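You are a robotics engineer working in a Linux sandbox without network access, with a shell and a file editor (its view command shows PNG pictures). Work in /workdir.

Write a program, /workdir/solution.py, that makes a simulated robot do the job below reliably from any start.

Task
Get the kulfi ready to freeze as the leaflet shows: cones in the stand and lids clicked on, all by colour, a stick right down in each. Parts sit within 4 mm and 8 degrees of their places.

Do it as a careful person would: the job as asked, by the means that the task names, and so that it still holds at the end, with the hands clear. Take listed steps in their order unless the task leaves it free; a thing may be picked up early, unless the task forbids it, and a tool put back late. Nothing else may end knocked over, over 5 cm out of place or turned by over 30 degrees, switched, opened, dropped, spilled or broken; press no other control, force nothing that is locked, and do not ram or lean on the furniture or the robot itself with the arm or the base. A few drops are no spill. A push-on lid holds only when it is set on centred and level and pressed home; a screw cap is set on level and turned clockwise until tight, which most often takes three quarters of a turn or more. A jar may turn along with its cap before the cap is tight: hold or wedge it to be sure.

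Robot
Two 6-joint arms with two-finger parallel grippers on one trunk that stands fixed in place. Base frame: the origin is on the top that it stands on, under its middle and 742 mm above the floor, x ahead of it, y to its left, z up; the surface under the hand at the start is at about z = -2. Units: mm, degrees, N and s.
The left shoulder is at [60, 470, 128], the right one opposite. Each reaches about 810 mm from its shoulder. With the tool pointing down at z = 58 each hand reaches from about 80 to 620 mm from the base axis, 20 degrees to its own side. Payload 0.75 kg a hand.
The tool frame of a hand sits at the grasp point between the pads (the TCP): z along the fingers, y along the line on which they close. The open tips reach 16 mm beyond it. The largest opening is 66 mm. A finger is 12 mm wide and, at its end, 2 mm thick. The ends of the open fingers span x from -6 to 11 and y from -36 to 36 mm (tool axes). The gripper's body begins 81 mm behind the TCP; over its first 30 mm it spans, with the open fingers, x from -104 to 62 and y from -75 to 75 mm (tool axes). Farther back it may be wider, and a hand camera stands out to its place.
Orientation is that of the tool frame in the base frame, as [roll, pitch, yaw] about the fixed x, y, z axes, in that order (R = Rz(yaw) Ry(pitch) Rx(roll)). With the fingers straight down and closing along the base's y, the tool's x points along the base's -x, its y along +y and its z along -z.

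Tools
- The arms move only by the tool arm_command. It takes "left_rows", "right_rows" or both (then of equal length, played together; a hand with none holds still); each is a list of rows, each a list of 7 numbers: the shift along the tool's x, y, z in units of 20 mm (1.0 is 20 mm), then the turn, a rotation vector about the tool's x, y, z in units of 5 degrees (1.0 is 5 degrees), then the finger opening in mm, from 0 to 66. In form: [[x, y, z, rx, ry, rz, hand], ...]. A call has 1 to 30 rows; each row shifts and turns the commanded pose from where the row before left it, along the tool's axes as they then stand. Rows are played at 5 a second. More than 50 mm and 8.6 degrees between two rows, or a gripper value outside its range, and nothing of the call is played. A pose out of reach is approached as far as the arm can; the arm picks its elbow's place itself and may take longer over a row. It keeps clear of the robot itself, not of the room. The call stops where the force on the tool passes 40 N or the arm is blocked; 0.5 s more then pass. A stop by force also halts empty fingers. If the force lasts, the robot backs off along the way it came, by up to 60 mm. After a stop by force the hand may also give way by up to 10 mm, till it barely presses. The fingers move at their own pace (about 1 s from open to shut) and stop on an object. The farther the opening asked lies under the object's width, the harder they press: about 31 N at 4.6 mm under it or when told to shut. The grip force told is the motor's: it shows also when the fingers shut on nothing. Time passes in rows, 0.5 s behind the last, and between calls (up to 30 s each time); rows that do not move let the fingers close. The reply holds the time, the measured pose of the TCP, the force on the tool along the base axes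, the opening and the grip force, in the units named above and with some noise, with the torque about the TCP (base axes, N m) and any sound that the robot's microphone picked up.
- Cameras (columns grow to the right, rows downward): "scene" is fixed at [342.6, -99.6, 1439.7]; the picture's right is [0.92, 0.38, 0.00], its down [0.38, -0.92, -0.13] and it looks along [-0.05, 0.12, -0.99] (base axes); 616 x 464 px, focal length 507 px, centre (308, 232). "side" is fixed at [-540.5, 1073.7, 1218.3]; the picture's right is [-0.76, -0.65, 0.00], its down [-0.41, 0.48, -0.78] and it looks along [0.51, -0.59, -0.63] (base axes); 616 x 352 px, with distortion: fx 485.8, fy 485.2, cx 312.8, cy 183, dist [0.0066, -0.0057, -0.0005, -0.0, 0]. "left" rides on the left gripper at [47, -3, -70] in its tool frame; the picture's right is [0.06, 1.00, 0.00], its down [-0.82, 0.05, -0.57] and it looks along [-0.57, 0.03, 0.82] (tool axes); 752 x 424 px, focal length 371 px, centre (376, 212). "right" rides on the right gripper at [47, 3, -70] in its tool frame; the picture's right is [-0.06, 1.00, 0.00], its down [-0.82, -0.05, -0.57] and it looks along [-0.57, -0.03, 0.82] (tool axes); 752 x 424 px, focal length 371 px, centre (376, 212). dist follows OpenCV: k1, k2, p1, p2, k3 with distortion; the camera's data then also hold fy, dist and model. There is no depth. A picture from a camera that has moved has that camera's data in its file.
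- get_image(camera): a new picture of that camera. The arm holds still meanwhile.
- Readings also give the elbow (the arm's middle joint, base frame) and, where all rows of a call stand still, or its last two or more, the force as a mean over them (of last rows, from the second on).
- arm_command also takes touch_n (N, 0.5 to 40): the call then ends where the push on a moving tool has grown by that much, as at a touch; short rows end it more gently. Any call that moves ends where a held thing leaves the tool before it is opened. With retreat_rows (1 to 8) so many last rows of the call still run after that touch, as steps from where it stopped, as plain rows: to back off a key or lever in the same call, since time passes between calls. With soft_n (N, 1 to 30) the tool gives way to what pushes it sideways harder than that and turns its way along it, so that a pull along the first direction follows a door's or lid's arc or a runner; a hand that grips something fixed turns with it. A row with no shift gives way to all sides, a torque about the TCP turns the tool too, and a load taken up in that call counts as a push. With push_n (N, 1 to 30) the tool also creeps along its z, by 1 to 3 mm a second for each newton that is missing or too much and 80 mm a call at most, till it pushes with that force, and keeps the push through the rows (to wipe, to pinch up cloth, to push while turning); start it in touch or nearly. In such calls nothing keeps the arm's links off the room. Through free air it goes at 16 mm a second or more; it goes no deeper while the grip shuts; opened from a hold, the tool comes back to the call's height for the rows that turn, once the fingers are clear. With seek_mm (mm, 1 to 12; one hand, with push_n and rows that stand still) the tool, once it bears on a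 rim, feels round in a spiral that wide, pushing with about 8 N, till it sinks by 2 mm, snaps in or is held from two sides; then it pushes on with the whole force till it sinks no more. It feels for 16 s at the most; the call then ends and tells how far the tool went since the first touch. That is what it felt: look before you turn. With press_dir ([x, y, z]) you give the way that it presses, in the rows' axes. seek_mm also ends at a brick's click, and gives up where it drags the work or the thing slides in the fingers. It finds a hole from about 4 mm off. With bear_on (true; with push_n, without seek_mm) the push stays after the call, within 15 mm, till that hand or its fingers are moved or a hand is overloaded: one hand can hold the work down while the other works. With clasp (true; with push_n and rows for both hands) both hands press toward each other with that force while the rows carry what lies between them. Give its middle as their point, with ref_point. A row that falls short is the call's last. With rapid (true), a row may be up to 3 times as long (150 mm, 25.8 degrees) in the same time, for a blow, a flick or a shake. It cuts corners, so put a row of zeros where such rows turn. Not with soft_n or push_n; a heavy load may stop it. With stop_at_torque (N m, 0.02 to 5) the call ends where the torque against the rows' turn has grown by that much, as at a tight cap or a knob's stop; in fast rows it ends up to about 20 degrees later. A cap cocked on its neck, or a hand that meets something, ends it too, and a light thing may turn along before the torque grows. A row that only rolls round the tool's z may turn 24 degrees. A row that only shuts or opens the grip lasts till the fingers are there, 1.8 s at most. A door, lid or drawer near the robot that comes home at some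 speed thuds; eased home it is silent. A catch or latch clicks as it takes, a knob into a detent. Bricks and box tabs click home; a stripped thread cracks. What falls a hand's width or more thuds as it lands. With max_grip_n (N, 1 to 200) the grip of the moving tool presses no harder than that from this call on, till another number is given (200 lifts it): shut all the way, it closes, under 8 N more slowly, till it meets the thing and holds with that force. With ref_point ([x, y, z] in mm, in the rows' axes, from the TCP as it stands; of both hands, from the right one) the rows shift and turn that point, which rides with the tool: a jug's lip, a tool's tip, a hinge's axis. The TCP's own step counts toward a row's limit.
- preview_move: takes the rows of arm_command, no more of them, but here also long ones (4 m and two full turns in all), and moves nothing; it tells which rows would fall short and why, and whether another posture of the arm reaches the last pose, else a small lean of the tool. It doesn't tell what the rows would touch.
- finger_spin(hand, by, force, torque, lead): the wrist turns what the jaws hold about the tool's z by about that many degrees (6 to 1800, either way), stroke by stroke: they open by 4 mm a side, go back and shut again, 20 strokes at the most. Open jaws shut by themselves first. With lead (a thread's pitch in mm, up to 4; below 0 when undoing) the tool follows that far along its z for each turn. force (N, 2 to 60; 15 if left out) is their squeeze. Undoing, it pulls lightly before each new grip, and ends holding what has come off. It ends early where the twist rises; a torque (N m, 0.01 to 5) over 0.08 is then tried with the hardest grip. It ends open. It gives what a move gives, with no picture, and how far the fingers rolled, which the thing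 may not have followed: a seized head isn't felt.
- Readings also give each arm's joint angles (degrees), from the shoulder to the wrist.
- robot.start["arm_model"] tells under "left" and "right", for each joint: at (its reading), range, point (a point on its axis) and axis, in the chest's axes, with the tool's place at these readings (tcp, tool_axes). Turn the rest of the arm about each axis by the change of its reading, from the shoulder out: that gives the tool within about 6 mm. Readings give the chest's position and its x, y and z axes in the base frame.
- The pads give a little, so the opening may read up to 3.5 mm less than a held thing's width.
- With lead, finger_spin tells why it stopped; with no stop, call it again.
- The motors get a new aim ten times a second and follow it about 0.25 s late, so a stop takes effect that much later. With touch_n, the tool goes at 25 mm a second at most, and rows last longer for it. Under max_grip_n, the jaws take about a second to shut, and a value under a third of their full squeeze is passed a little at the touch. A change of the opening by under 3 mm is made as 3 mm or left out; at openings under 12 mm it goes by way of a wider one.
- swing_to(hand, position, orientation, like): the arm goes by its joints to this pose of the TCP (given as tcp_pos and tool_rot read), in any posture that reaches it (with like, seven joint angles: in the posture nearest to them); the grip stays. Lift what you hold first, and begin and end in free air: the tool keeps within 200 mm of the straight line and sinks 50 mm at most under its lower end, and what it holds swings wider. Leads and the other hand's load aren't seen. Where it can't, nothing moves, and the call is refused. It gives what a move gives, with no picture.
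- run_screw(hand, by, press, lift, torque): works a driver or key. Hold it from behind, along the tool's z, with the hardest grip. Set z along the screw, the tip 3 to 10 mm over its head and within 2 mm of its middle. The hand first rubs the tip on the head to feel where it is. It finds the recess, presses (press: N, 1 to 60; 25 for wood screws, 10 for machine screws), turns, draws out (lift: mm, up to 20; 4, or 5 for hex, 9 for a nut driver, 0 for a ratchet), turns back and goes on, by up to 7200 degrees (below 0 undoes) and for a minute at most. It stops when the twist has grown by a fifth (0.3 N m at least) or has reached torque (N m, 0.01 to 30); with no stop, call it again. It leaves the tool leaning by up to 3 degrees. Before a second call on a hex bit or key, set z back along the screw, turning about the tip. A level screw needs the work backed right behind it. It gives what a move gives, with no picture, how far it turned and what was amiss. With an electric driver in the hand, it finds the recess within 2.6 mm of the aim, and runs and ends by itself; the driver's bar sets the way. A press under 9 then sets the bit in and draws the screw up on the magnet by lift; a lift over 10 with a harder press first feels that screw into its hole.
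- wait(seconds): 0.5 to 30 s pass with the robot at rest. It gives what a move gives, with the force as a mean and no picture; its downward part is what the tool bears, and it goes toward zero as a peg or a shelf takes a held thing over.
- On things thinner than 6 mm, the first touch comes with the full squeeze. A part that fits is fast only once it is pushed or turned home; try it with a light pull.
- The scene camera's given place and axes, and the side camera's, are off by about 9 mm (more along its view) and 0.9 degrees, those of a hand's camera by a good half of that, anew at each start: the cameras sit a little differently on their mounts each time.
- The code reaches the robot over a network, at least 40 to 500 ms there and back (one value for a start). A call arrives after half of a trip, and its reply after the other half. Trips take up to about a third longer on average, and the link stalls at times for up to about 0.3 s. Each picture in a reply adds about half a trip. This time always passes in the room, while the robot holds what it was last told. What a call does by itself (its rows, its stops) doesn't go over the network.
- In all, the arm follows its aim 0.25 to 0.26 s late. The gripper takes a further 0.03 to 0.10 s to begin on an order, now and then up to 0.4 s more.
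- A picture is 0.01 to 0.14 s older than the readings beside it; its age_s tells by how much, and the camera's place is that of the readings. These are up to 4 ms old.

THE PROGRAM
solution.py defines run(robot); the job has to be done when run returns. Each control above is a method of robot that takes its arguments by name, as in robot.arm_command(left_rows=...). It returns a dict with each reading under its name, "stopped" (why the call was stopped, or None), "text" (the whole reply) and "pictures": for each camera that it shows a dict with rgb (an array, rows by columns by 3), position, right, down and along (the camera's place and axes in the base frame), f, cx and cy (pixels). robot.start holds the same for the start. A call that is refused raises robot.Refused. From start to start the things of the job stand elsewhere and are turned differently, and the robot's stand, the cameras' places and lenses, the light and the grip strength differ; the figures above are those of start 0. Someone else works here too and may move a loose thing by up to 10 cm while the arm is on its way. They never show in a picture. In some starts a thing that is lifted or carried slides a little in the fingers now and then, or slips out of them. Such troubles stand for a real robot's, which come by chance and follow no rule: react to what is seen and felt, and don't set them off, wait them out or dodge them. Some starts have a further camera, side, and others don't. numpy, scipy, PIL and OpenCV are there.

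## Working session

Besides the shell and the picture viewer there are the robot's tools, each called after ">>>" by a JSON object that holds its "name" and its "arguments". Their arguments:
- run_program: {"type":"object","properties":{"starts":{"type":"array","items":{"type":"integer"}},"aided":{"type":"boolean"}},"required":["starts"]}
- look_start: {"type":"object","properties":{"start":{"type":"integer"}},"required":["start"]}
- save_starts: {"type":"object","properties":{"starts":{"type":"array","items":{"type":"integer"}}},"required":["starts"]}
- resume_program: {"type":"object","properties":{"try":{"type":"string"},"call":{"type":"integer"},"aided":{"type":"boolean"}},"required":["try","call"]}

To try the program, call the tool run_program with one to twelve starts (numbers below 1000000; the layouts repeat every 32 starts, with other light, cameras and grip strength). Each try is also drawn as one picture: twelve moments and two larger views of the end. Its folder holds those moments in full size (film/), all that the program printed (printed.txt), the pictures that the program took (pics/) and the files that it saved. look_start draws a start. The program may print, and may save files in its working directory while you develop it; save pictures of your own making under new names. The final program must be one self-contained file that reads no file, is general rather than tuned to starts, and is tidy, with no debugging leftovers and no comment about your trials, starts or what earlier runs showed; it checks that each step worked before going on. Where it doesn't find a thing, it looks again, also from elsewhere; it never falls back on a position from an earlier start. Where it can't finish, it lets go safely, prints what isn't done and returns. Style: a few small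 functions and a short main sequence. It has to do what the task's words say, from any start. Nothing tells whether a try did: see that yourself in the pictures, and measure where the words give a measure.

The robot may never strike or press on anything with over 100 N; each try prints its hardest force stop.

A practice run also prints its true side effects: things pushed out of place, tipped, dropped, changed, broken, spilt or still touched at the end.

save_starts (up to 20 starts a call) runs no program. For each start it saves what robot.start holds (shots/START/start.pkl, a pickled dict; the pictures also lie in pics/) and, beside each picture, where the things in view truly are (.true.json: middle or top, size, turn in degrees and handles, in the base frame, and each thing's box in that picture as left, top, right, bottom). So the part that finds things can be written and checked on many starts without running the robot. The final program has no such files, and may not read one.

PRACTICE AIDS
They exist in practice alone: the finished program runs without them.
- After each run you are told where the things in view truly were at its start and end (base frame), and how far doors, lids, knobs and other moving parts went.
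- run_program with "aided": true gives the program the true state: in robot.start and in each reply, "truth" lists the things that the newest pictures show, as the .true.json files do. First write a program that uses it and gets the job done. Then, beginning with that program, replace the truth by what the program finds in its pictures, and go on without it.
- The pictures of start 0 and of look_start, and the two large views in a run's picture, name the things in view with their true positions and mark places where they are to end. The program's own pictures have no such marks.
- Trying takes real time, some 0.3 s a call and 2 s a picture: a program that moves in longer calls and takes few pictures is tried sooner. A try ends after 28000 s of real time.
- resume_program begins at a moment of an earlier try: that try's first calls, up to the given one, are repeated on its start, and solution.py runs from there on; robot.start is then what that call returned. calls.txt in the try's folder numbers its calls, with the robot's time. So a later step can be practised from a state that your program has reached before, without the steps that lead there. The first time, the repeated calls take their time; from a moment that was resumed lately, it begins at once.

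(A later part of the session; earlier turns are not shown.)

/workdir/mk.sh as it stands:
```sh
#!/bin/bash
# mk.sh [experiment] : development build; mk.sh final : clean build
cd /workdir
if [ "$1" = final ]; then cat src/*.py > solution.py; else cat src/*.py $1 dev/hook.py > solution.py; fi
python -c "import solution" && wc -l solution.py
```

```bash
cd /workdir && cat src/d_job.py
```

```text
# ---------------------------------------------------------------- finding the parts

BOARD, SLEEVE = 10, 32  # how thick tray and board are, and how deep the sticks stand in their sleeves
LIES = {  # the leans at which a loose part may lie, each with the step in which to try its heading
    "cone": {0: 360, 84: 12},
    "lid": {0: 360, 18: 60},
    "stick": {90: 8},
}


def resting(kind, tilt, spin):
    """Poses of a part that touches a level top at the origin."""
    poses = turn(2, spin) @ turn(1, tilt)
    poses[:, 2, 3] = -apply(poses, Thing(kind, None, np.eye(4)).surface)[..., 2].min(1)
    return poses


def rests(room, kind):
    """A part in each way in which it may be found: on table, tray or board, and after a fall also on the stand."""
    sleeved = [Thing(kind, None, shift((room.table + BOARD) * Z), sunk=SLEEVE)] if kind == "stick" else []
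    levels = [0, BOARD, STAND_SIZE[2]] if room.surveyed else [] if sleeved else [0, BOARD]
    return sleeved + [Thing(kind, None, shift((room.table + level) * Z) @ pose) for level in levels
                      for tilt, step in LIES[kind].items() for pose in resting(kind, tilt, np.arange(0, 360, step))]


def take_over(arm, point):
    """The arm nearer to the point, with the other one out of its way."""
    arm = min(arm, arm.other, key=lambda arm: norm(arm.shoulder - point))
    arm.other.park()
    return arm


def scan(arm, centre, half):
    """Views that between them show every spot within half of the centre."""
    ticks, random = np.linspace(-half, half, 11), arm.room.random
    spots = centre + np.c_[*grid(ticks, ticks, 40)]
    q = arm.viewpoints(random.choice(spots, 2000), *random.uniform([300, 0, 5, -90], [380, 360, 40, 90], (2000, 4)).T)
    x, y, z = np.moveaxis(apply(inv(arm.links(q)[2] @ arm.lens), spots), -1, 0)
    over_fingers = y < np.where(np.abs(x) < 0.25 * z, 0.2, -0.2) * z
    shown = over_fingers & (y > -0.5 * z) & (np.abs(x) < 0.9 * z) & (x * x + y * y + z * z < 500 ** 2)
    cost, worth, views = arm.cost(q, berth=14), np.ones(len(spots)), []
    for _ in range(half // 30):
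        best = cheapest(cost + norm(q - arm.q) / 20 - 100 * np.log(shown @ worth + 0.1))
        arm.travel(q[best])
        views.append(arm.look())
        worth[shown[best]] /= 4
    return views


def name_colours(sighted, colours):
    """Give each colour to the thing that suits it best; of the two alike in hue, orange is brighter and stronger."""
    costs = np.zeros((len(sighted), len(colours)))
    for (i, (thing, (light, strength, hue))), (k, colour) in product(enumerate(sighted), enumerate(colours)):
        off = {name: abs((hue - (WOOD_HUE if thing.kind == "stick" else HUES[name]) + 180) % 360 - 180) for name in HUES}
        vivid = (light + strength) * ((colour == "orange") - (colour == "brown")) * (thing.kind != "stick")
        suits = off[colour] < min(60, min(off.values()) + 15)
        costs[i, k] = off[colour] / 4 - vivid / 30 - 15 * thing.support if suits else BLOCKED
    return [replace(sighted[i][0], colour=colours[k]) for i, k in zip(*linear_sum_assignment(costs)) if costs[i, k] < BLOCKED]


def survey(arm, kind, colours, areas):
    """Look over one area after the other till parts of a kind are found for these colours; gives those found."""
    room, sighted, named = arm.room, [], []
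    known = [thing for thing in room.things if thing.colour not in colours]

    def new(thing, support):
        apart = all(norm(thing.middle - other.middle) > 25 for other in known)
        return apart and thing.support > support and thing.surface[:, 2].min() > room.table - 9

    for centre, half in areas:
        arm = take_over(arm, centre)
        views = scan(arm, centre, half)
        for rough in search(rests(room, kind), views, centre, half)[:12]:
            if new(rough, 0.35 if len(named) < len(colours) else 0.55):
                view = arm.look_at(rough.middle, 260, 35)
                for thing in search([rough], [view], rough.middle, 12, LEVEL)[:1]:
                    if new(thing, 0.48):
                        known.append(thing)
                        sighted.append((thing, shade(thing, [view, *views])))
                        named = name_colours(sighted, colours)
        if len(named) == len(colours):
            break
    return named


def halves(side):
    """The halves of the table, that side first and last."""
    return [(np.array([330, 270 * y, 0]), 270) for y in (side, -side, side)]


def find_parts(arm, kind):
    arm.room.things += survey(arm, kind, [*HUES], halves(1 if kind == "cone" else -1))


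def sight_cost(arm, ways, point, ignore):
    """How much stands in each of these lines of sight from the point."""
    rays = point + ways[:, None] * np.arange(35, 190, 8)[:, None]
    others = arm.other.balls(arm.other.q, arm.other.width)
    free = (cdist(rays.reshape(-1, 3), others[:, :3]) - others[:, 3]).min(1).reshape(rays.shape[:2])
    return 40 * np.exp(-free.min(1).clip(-10) / 10) + 25 * np.exp(-arm.room.parts_gap(rays, ignore).min(1).clip(-10) / 8)


def watch(arm, point, ignore, slant):
    """Two views of the point from about that slant, about a right angle apart."""
    ways, slants, rolls = grid(np.arange(0, 360, 10), [30, 40, 48, 56, 64], np.arange(-180, 180, 30))
    q, views, arm.opening = arm.viewpoints(point, 235, ways, slants, rolls), [], OPEN
    sight = sight_cost(arm, apply(turn(2, ways[::12]) @ turn(1, slants[::12]), Z), point, ignore)
    cost = (arm.cost(q, OPEN, berth=14) + np.repeat(sight, 12) + np.abs(slants - slant) / 2).reshape(36, -1)
    best = (np.argsort(cost, 1)[:, :8] + cost.shape[1] * np.arange(36)[:, None]).ravel()
    q, ways, cost = q[best], ways[best], cost.ravel()[best]
    pairs = cost + (cost + norm(q - arm.q) / 30)[:, None] + cdist(q, q) / 15 + 100 * np.cos(np.radians(ways - ways[:, None])) ** 2
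    for i in divmod(cheapest(pairs), len(q)):
        arm.travel(q[i])
        views.append(arm.look())
    return views


def measure(room, thing, views, freedom, guesses=(), reach=12, least=0.42):
    """Set the thing to where the views show it, within reach of where it was or of one of the guesses."""
    views = [view.past(room.things, thing) for view in views]
    guesses = [replace(thing, pose=shift(rise * freedom[2] * Z) @ pose)
               for pose in [thing.pose, *guesses] for rise in np.linspace(-1.6, 1.6, 5)]
    found = search(guesses, views, thing.middle, reach, freedom)
    if not found or found[0].support < least:
        raise Trouble(f"the {thing.colour} {thing.kind} isn't where it should be")
    thing.pose, thing.support = found[0].pose, found[0].support


def measure_hold(arm, views):
    """See how the held thing lies in the hand; it may have slid, and swung between the pads."""
    swung = arm.tool @ shift(PAD * Z) @ turn(1, np.arange(0, 360, 3)) @ shift(-PAD * Z) @ arm.hold
    swung = swung[lean(swung) < max(lean(arm.held.pose), 30)]
    measure(arm.room, arm.held, views, np.array([5, 5, 5, 0.7, 5, 0]), swung, least=0.55)
    arm.hold = inv(arm.tool) @ arm.held.pose


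def locate(arm, thing):
    """Look closely at the thing; if it has gone, search for it before giving in."""
    room, arm = arm.room, take_over(arm, thing.middle)
    views = watch(arm, thing.middle, [thing], 45)
    try:
        measure(room, thing, views, LOOSE, [shift(thing.middle - MIDDLE[thing.kind] * Z)] if thing.upright else ())
    except Trouble:
        for found in survey(arm, thing.kind, [thing.colour], [(thing.middle * [1, 1, 0], 150), *halves(arm.side)]):
            thing.pose, thing.sunk = found.pose, found.sunk
        raise


# ---------------------------------------------------------------- taking a part

PAD, TIP = 8, 16  # the middle of the grip and the fingertips lie so far beyond the TCP
GRIP_AT = {"cone": 72, "lid": 11.5, "stick": 120}  # height of the grip on the part
GAPE = {"cone": 62, "lid": 66, "stick": 30}
SQUEEZE = {"cone": 200, "lid": 10, "stick": 200}
TILT = {"cone": -12, "lid": 12, "stick": -12}  # the hand's lean at which its camera sees the part best
BASE = {"cone": "ring", "lid": "cone", "stick": "lid"}  # what each part is set in or on
STROKE = {"cone": 46.5, "lid": 12, "stick": 91}  # how far its foot goes down from the mouth of that base
HOVER = 25
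TILTS, SPINS = np.arange(-180, 180, 5), np.arange(0, 360, 15)


def base_of(room, thing):
    return room.parts(BASE[thing.kind], thing.colour)[0]


def mouth_of(base):
    return apply(base.pose, bulk(base.kind)[1] * Z)


def mates_of(room, thing):
    """The thing and all that it is to stand in."""
    return [other for other in room.things if other is thing or other.done and other.colour == thing.colour]


def holds(height, tilt, spin):
    """Tool poses in the frame of a part that is gripped at that height."""
    return shift(np.multiply.outer(height, Z)) @ turn(2, spin) @ turn(1, 180 + tilt) @ shift(-PAD * Z)


def lowest_tip(tools):
    """The lowest point of the line midway between the fingertips."""
    return apply(tools, TIP * Z) - 6 * tools[..., :3, 0] * np.sign(tools[..., 2:3, 0].round(3))


def setting_cost(arm, thing, tools):
    """How awkward it is to set the thing in its place, from these tool poses with its foot at the mouth."""
    bare = copy(arm)
    bare.held = None
    low, high = (arm.joints(shift(height * Z) @ tools) for height in (-STROKE[thing.kind], HOVER))
    stretched = np.maximum(60 - high[:, 2], 0)
    return stretched + sum(bare.cost(q, GAPE[thing.kind] - 8, mates_of(arm.room, thing)) for q in (low, high))


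def grips(arm, thing):
    """Ways to hold the thing, and how awkward each will be later; a lying cone is best held where it can swing."""
    if thing.kind == "cone" and not thing.upright:
        down, tilt, spin = grid([0, 30, 55], TILTS, SPINS)
        return holds(GRIP_AT["cone"] - down, tilt, spin), np.abs(tilt + 78) / 2 + 200 * (down > 0)
    tilt, spin = grid(TILTS, SPINS)
    tools = holds(GRIP_AT[thing.kind], tilt, spin)
    later = setting_cost(arm, thing, shift(mouth_of(base_of(arm.room, thing))) @ tools).reshape(len(TILTS), -1).min(1)
    return tools, np.repeat(later.clip(0, 300), len(SPINS)) + 0.8 * np.abs(tilt - TILT[thing.kind])


def choose_grasp(arm, thing, lift):
    """The tool pose in which the thing is best taken, the fingertips at most just touching what it lies on."""
    tools, cost = grips(arm, thing)
    takes = along(thing.pose[:3, 2], thing.pose[:3, 3]) @ tools
    takes[:, 2, 3] += np.maximum(thing.surface[:, 2].min() - 2 - lowest_tip(takes)[:, 2], 0)
    for poses in (takes, takes @ shift(-60 * Z), shift(lift * Z) @ takes):
        cost += arm.cost(arm.joints(poses), GAPE[thing.kind], [thing])
    failed_at = sum(np.exp(-norm((takes - arm.links(q)[2])[:, :3, 3]) / 20) for q in arm.mishaps[-3:])
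    return takes[cheapest(cost + 300 * takes[:, 2, 1] ** 2 + 150 * failed_at)]


def gripping(arm, thing):
    """Whether the fingers stand as far apart as the thing is thick where they are."""
    height = apply(inv(thing.pose) @ arm.tool, PAD * Z)[2]
    radius = np.interp(height, [0, 70], [12.4, 20.1]) if thing.kind == "cone" else bulk(thing.kind)[0]
    return abs(arm.width + 1.5 - 2 * radius) < (2.5 if thing.kind == "stick" else 5.5)


def go_aside(arm, tools, cost):
    """Go down at a free spot of the table near the robot, in the best of these tool poses about that spot."""
    x, y, i = grid([110, 150], arm.side * np.arange(120, 321, 40), np.arange(len(tools)))
    spots = np.c_[x, y, 0 * x + arm.room.table]
    tools, crowded = shift(spots) @ tools[i], 200 * np.exp(-arm.room.parts_gap(spots, [arm.held]) / 30)
    above = arm.joints(shift(40 * Z) @ tools)
    best = cheapest(cost[i] + crowded + arm.cost(arm.joints(tools)) + arm.cost(above) + norm(above - arm.q) / 20)
    arm.travel(above[best])
    arm.slide(tools[best], push=0)


def swing_upright(arm):
    """Ease the grip on a cone bit by bit, just over the table, till it hangs; the hand leans on, as it stops short."""
    wanted = -20
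    for force in (7, 5, 4, 3):
        short = wanted - heading(arm.hold[[2, 0], 2] * [-1, 1])
        if abs(short) > 17:
            go_aside(arm, holds(GRIP_AT["cone"] + 15, wanted + np.sign(short) * (32 - 3 * force), SPINS), 0 * SPINS)
            for squeeze in (force, SQUEEZE["cone"]):
                arm.grip(0, max_grip_n=squeeze)
            measure_hold(arm, [arm.look(0.5)])
    arm.slide(shift(50 * Z) @ arm.tool)


def pick(arm, thing):
    lift, spot = max(50, thing.sunk + 18) if thing.upright else 70, GRIP_AT[thing.kind] * Z
    take, before = choose_grasp(arm, thing, lift), apply(thing.pose, spot)
    arm.travel(arm.joints(take @ shift(-60 * Z)))
    measure(arm.room, thing, [arm.look()], LEVEL, reach=3, least=0.33)
    take, arm.opening = shift(apply(thing.pose, spot) - before) @ take, GAPE[thing.kind]
    for back in (36, 20):
        arm.slide(take @ shift(-back * Z))
    arm.slide(take, 7, push=0)
    arm.grip(0, max_grip_n=SQUEEZE[thing.kind])
    if not gripping(arm, thing):
        raise Trouble("the grip missed it")
    hold = inv(take) @ thing.pose
    arm.held, arm.hold, arm.tries, thing.sunk = thing, hold @ turn(2, heading(hold[1, :3]) - 90), 0, 0
    arm.slide(shift(lift * Z) @ arm.tool)
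    if thing.kind == "cone" and not thing.upright and norm(apply(hold, spot) - PAD * Z) < 15:
        swing_upright(arm)


# ---------------------------------------------------------------- setting a part in its place

LID_TOP, PRESS_GAPE = 15.7, 26


def peek(arm, over, mouth):
    """Two views of a mouth, past either side of the held part."""
    aside, ahead, lift = grid([-0.55, -0.47, -0.4, 0.4, 0.47, 0.55], [0.2, 0.27, 0.34], [55, 75])
    tools, rays, views = shift(np.outer(lift, Z)) @ over, np.c_[-ahead, aside, np.ones(len(aside))] @ over[:3, :3].T, []
    eyes = apply(tools, arm.lens[:3, 3]) - mouth
    q = arm.joints(shift(rays * eyes[:, 2:] / np.minimum(rays[:, 2:], -0.3) - eyes) @ tools)
    for side in (-0.47, 0.47):
        arm.go_best(q, 100 * np.abs(aside - side) + 50 * np.abs(ahead - 0.27) + lift / 5)
        views.append(arm.look())
    return views


def line_up(arm, thing, goal):
    """Bring the held thing over its base and measure both; gives the corrected tool pose for its foot at the mouth."""
    room, base, stick = arm.room, base_of(arm.room, thing), thing.kind == "stick"
    if not stick:
        measure(room, base, peek(arm, goal, mouth_of(base)), LEVEL)
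    arm.travel(arm.joints(shift(HOVER * Z) @ goal))
    views = watch(arm.other, mouth_of(base) + 15 * Z, [thing, base], 56) if stick else [arm.look(0.5)]
    if stick:
        measure(room, base, views, LOOSE)
    measure_hold(arm, views)
    goals = shift(mouth_of(base)) @ turn(2, np.arange(0, 360, 0.5)) @ inv(arm.hold)
    turns = norm(to_step(inv(arm.tool) @ goals)[:, 3:])
    if turns.min() > 12 or setting_cost(arm, thing, goals[[turns.argmin()]]) >= BLOCKED:
        raise Trouble("it has shifted in the hand")
    return goals[turns.argmin()]


def enter(arm, thing, goal):
    """Centre the held thing just over the mouth, then lower it for as long as it follows."""
    for height in (20, 12, 6, 3, *[2] * 6):
        arm.slide(shift(height * Z) @ goal, 5)
        if height < 4 and norm((thing.pose - goal @ arm.hold)[:2, 3]) < 0.6:
            break
    stroke = STROKE[thing.kind]
    for depth in [6, stroke] if thing.kind == "lid" else [10, 25, stroke - 8, stroke + 0.5]:
        arm.slide(shift(-depth * Z) @ goal, 9, push=0)
        if (thing.pose - goal @ arm.hold)[2, 3] > 4.5 - depth:
            raise Trouble("it is caught on its way in")


def let_go(arm):
    arm.grip(GAPE[arm.held.kind] - 8, max_grip_n=200)
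    arm.held = None
    arm.slide(arm.tool @ shift(-60 * Z))


def set_aside(arm):
    """Put the held thing down on a free spot, as steady and upright as the grip allows."""
    tilt, spin = grid(np.arange(-180, 180, 6), SPINS[::2])
    unsteady = np.abs(np.abs(tilt)[:, None] - [*LIES[arm.held.kind]]).min(1)
    go_aside(arm, resting(arm.held.kind, tilt, spin) @ inv(arm.hold), np.abs(tilt) + 5 * unsteady)
    let_go(arm)


def put(arm, thing):
    """Set the held thing in its place, or aside for a new grip if this one won't do."""
    arm.other.park()
    goals = shift(mouth_of(base_of(arm.room, thing))) @ turn(2, np.arange(0, 360, 5)) @ inv(arm.hold)
    cost = setting_cost(arm, thing, goals) + norm(arm.joints(goals) - arm.q) / 40
    arm.tries += 1
    if cost.min() >= BLOCKED or arm.tries > 4:
        return set_aside(arm)
    enter(arm, thing, line_up(arm, thing, goals[cost.argmin()]))
    thing.sunk = 0 if thing.kind == "lid" else STROKE[thing.kind] + 2
    let_go(arm)


def clicked(room, thing):
    return thing.kind == "lid" and "snap" in room.heard


def click_on(arm, lid):
    """Press the lid with the fingertips on either side of its boss, harder and harder till it clicks."""
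    room, (tilt, spin) = arm.room, grid(np.arange(-24, 25, 4), SPINS)
    tools = holds(0, tilt, spin)
    tools = shift(apply(lid.pose, LID_TOP * Z) - lowest_tip(tools)) @ tools
    low, high = arm.joints(tools), arm.joints(shift(30 * Z) @ tools)
    cost = sum(arm.cost(q, PRESS_GAPE, mates_of(room, lid)) for q in (low, high)) + np.maximum(60 - high[:, 2], 0)
    best, arm.opening = cheapest(cost + np.abs(tilt)), PRESS_GAPE
    arm.travel(high[best])
    for height in (18, 10, 5):
        arm.slide(shift(height * Z) @ tools[best], 5)
    for force in (0, 12, 20, 28, 34, 40, 46):
        if not clicked(room, lid):
            arm.slide(shift(-2 * Z) @ tools[best], push=force)
    arm.slide(shift(-2 * Z) @ tools[best], push=0)
    arm.slide(shift(40 * Z) @ tools[best])
    if not clicked(room, lid):
        raise Trouble("it doesn't click")


def in_place(arm, thing):
    """Look whether the thing sits in its place; a lid that has clicked does."""
    if clicked(arm.room, thing):
        return True
    locate(arm, thing)
    off = thing.pose[:3, 3] + STROKE[thing.kind] * Z - mouth_of(base_of(arm.room, thing))
    return norm(off[:2]) < 9 and abs(off[2]) < 5 and lean(thing.pose) < (6 if thing.kind == "lid" else 3.5)


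def fit_part(arm, thing):
    """Take the thing, unless a hand has it already, set it in its place, and see that it sits there."""
    if not (arm.held or arm.other.held or in_place(arm, thing)):
        pick(take_over(arm, thing.middle), thing)
    if arm.held or arm.other.held:
        put(arm if arm.held else arm.other, thing)
        if not in_place(arm, thing):
            raise Trouble("it isn't in its place yet")
    if thing.kind == "lid" and not clicked(arm.room, thing):
        click_on(take_over(arm, thing.middle), thing)
    thing.done = True


# ---------------------------------------------------------------- the job

def back_off(arm):
    """After trouble: keep hold only of a part that is still loose in the hand, and rise into free air."""
    arm.grip(arm.opening, max_grip_n=SQUEEZE[arm.held.kind] if arm.held else 200)
    if not arm.held or not gripping(arm, arm.held) or clicked(arm.room, arm.held):
        arm.held = None
        arm.grip(max(arm.opening, min(arm.width + 20, OPEN)), max_grip_n=200)
    lifts = np.arange(0, 131, 10)
    tools = shift(np.outer(lifts, Z)) @ arm.tool
    arm.slide(tools[(arm.cost(arm.joints(tools)) + lifts / 4).argmin()])


def persist(step, arm, *what):
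    """Try a step till it works, backing off after each trouble; tells whether it worked."""
    arm.mishaps, arm.other.mishaps, arm.room.heard = [], [], ""
    for _ in range(12):
        try:
            step(arm, *what)
            return True
        except (Trouble, arm.robot.Refused) as trouble:
            print(f"{step.__name__}: {trouble}")
        for each in (arm, arm.other):
            each.mishaps = [*each.mishaps[-3:], each.q]
            with suppress(Trouble, arm.robot.Refused):
                back_off(each)
    return False


def clear_hands(left):
    for arm in (left, left.other):
        if arm.held:
            set_aside(arm)
        arm.park()


def assemble(left):
    room = left.room
    for kind in BASE:
        persist(find_parts, left, kind)
    room.surveyed = True
    for kind in BASE:
        far_first = 1 if kind == "cone" else -1
        for base in sorted(room.parts(BASE[kind]), key=lambda base: far_first * base.middle[1]):
            for thing in room.parts(kind, base.colour):
                if base.done and not persist(fit_part, left, thing) and not persist(clear_hands, left):
                    return


def run(robot):
    room = Room()
    left, right = Arm(robot, "left", room), Arm(robot, "right", room)
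    left.other, right.other = right, left
    if persist(calibrate, left):
        assemble(left)
    persist(clear_hands, left)
    undone = [f"{colour} {kind}" for kind in BASE for colour in HUES if not any(thing.done for thing in room.parts(kind, colour))]
    print("Not done: " + ", ".join(undone) if undone else "The kulfi is ready to freeze.")
```

```bash
cd /workdir && ./mk.sh dev/x5.py && cat dev/x5.py dev/hook.py && cat dev/tro.py dev/stats.py
```

```text
1206 solution.py


def WW(room):
    t=TRUTH.get('kulfi stand')
    if not hasattr(room,'W') and t: room.W=room.stand.pose@inv(shift([*t['centre'][:2],t['foot_top_z'][1]])@turn(2,t['yaw']))
    return room.W
def tr(room,t):
    T=[x for x in ROBOT.truth or [] if x['name'].endswith(t.kind)];c=apply(t.pose,Z*bulk(t.kind)[1]/2)
    if not T: return f'lean {lean(t.pose):.1f}'
    W=WW(room);x=min(T,key=lambda x:norm(apply(W,x['centre'])-c));return f"d{(apply(W,x['centre'])-c).round(1)} tilt {x['tilt']}/{lean(t.pose):.1f} {x['name'][:2]}"
_measure=measure
def measure(room,t,views,*a,**k):
    p=t.pose.copy();m=t.middle;i=len(FITS)
    try: _measure(room,t,views,*a,**k)
    finally: print('   M',traceback.extract_stack()[-2].name,t.kind,[v.n for v in views],round(max([f[4] for f in FITS[i:]],default=0),2),(t.middle-m).round(1),'z',round(t.pose[2,3]-room.stand.pose[2,3],1),tr(room,t))
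_fit_part=fit_part
def fit_part(arm,t): say(t.kind,t.colour,round(lean(t.pose)),t.middle.round());_fit_part(arm,t)
_survey=survey
def survey(arm,kind,*a):
    r=_survey(arm,kind,*a);say('found',kind,*[f'{t.colour[:2]}{t.support:.2f}'+('/'+tr(arm.room,t)[-2:] if kind!='stick' else '') for t in r]);return r
_solve=solve
def solve(res,sizes,rounds=4):
    x=_solve(res,sizes,rounds)
    if len(sizes)>40: m=res(x).reshape(-1,6)*[0.5,0.5,0.5,0.25,0.25,0.12];say('cal',len(m),np.sqrt((m**2).mean(0)),np.sort(norm(m[:,:3]))[-3:]);LOG[-1]['cal']=x
    return x
_enter=enter
G=None
def enter(arm,t,goal):
    global G
    G=goal@arm.hold;print('   E',arm.q.round(),'hold',apply(arm.hold,GRIP_AT[t.kind]*Z).round(1),np.degrees(np.arcsin(arm.hold[:2,2])).round(1),arm.width);OUT.append('    ');_enter(arm,t,goal)
_click_on=click_on
def click_on(arm,t):
    global G
    G=apply(t.pose,LID_TOP*Z);OUT.append('   P '+arm.hand[0]);_click_on(arm,t)
_slide=Arm.slide
def slide(self,tool,pace=10,push=None):
    try: _slide(self,tool,pace,push)
    finally:
        w=traceback.extract_stack()[-2].name
        if w in('enter','click_on'):
            d,z=((self.held.pose-G)[:3,3],(tool@self.hold-G)[2,3]) if w=='enter' else (apply(self.tool@inv(tool),lowest_tip(tool))-G,(lowest_tip(tool)-G)[2])
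            OUT[-1]+=f" {z:.0f}{f'F{push}' if push else ''}:{norm(d[:2]):.1f},{d[2]:.1f}"+'*'*('snap' in LOG[-1]['r']['text'])+(f" lean {180-lean(tool):.0f}" if w!='enter' and z>30 else '')
        if w=='pick' and push==0: OUT[-1]+=f" miss{(self.tool-tool)[:3,3].round(1)}"
Arm.slide=slide


# ======== development hooks
import pickle, time, traceback
np.set_printoptions(precision=2,suppress=True,linewidth=220,legacy="1.25")
import builtins
OUT=[]
def print(*a): OUT.append(' '.join(map(str,a)))
LOG=[];TRUTH={}
class Rec:
    def __init__(s,robot): s.r=robot;s.start=robot.start;s.Refused=robot.Refused;s.n=0;s.truth=robot.start.get('truth');s.clock=0;s.up(robot.start)
    def up(s,r):
        s.clock=r.get('clock',s.clock)
        if r.get('truth'):
            s.truth=r['truth']
            for t in r['truth']: TRUTH[t['name']]=t
    def __getattr__(s,name):
        def f(**kw):
            r=getattr(s.r,name)(**kw);s.n+=1;s.up(r)
            if name=='get_image': s.pic=r['pictures'][kw['camera']]
            LOG.append(dict(n=s.n,name=name,kw=kw,r={k:v for k,v in r.items() if k!='pictures'}))
            return r
        return f
def say(*a): print(f'[{ROBOT.n} {ROBOT.clock:.0f}s]',*a)
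_look=Arm.look
def look(self,*a,**k):
    v=_look(self,*a,**k);v.n=ROBOT.n
    LOG[-1].update(h=self.hand,camera=v.camera,tool=self.tool,opening=self.width,q=self.q,f=ROBOT.pic['f'],zoom=v.f/ROBOT.pic['f'],jpg=cv2.imencode('.jpg',ROBOT.pic['rgb'],[cv2.IMWRITE_JPEG_QUALITY,97,cv2.IMWRITE_JPEG_SAMPLING_FACTOR,cv2.IMWRITE_JPEG_SAMPLING_FACTOR_444])[1],other=(self.other.tool,self.other.width),
        things=[(t.kind,t.colour,t.pose.copy()) for t in self.room.things],stand=self.room.stand and self.room.stand.pose.copy(),where=[f.name for f in traceback.extract_stack()[-5:-1]])
    return v
Arm.look=look
_send=Arm.send
def send(self,aims,*a,**k):
    q0=self.q;i=len(LOG)
    try: return _send(self,aims,*a,**k)
    finally:
        if len(LOG)>i: LOG[-1].update(h=self.hand,q0=q0,aims=aims,q=self.q,tool=self.tool,where=[f.name for f in traceback.extract_stack()[-5:-1]])
Arm.send=send
_fit=fit
FITS=[]
def fit(thing,views,*a,**k):
    t=_fit(thing,views,*a,**k);FITS.append(([getattr(v,'n',0) for v in views],t.kind,t.colour,t.pose.copy(),t.support,thing.pose.copy()));return t
_run=run
def run(robot):
    global ROBOT
    ROBOT=Rec(robot);t0=time.time()
    try: _run(ROBOT)
    except Exception: print(traceback.format_exc()[-900:])
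    finally:
        pickle.dump((LOG,FITS),open('log.pkl','wb'));say('cpu',round(time.process_time()),'real',round(time.time()-t0))
        open('out.txt','w').write('\n'.join(OUT)+'\n');builtins.print('\n'.join(OUT[-2:])[-300:])
"""tro.py run [starts]: each trouble with the line before it"""
import sys,glob,re
for f in sorted(glob.glob(f'/workdir/runs/{sys.argv[1]}_*/out.txt'),key=lambda f:int(f.split('start')[1].split('/')[0])):
    n=f.split('start')[1].split('/')[0]
    if sys.argv[2:] and n not in sys.argv[2:]: continue
    L=open(f).read().split('\n');print('==',n,L[-3][:40],L[-2]);head='';cnt={}
    for i,l in enumerate(L):
        if l.startswith('['): head=' '.join(l.split()[:4])
        if re.match(r'\w+:',l) or 'Error' in l:
            k=' '.join(head.split()[2:]);cnt[k]=cnt.get(k,0)+1
            if cnt[k]<=2: print(re.sub(r' \d+s\]','',head)[1:],'|',l.split(': ',1)[-1].replace("isn't where it should be","lost").replace('the ','')[:110],'|',re.sub(' +',' ',L[i-1])[-95:] if L[i-1][:1]==' ' else '')
import glob,re,sys,numpy as np
from collections import defaultdict,Counter
np.set_printoptions(precision=2,suppress=True,linewidth=200)
D=defaultdict(list);P=[];S=[]
for f in sorted(glob.glob(f'/workdir/runs/{sys.argv[1]}_*/out.txt')):
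    L=open(f).read().split('\n');post=False
    for i,l in enumerate(L):
        if l.startswith('['): post=False;k=l.split()[2];ly=k=='cone' and int(l.split()[4])>45
        if l.startswith('   E'): post=True
        m=re.match(r'   M (\w+) (\w+) (\[.*?\]) ([\d.]+) \[(.*?)\] z ([-\d.]+) .*?(?:/|lean )([\d.]+)',l)
        if m and float(m[4])>0: D[(m[1],m[2]+'L'*ly*(m[2]=='cone')*(not post),post)].append((float(m[4]),float(m[6]),float(m[7]),np.linalg.norm(np.array(m[5].split(),float))))
        if l.startswith('   P'):
            m=re.search(r'F?(\d+):([\d.]+),([-\d.]+)\*',l);P.append((int(m[1]),float(m[2])) if m else (99,0))
for k,v in D.items():
    v=np.array(v);print(*k,len(v),'sup',np.percentile(v[:,0],[0,5,50]),'z',np.percentile(v[:,1],[0,50,100]),'lean',np.percentile(v[:,2],[50,95,100]),'move',np.percentile(v[:,3],[50,100]))
print(sorted(Counter(p[0] for p in P).items()),np.percentile([p[1] for p in P],[50,90,100]))
```

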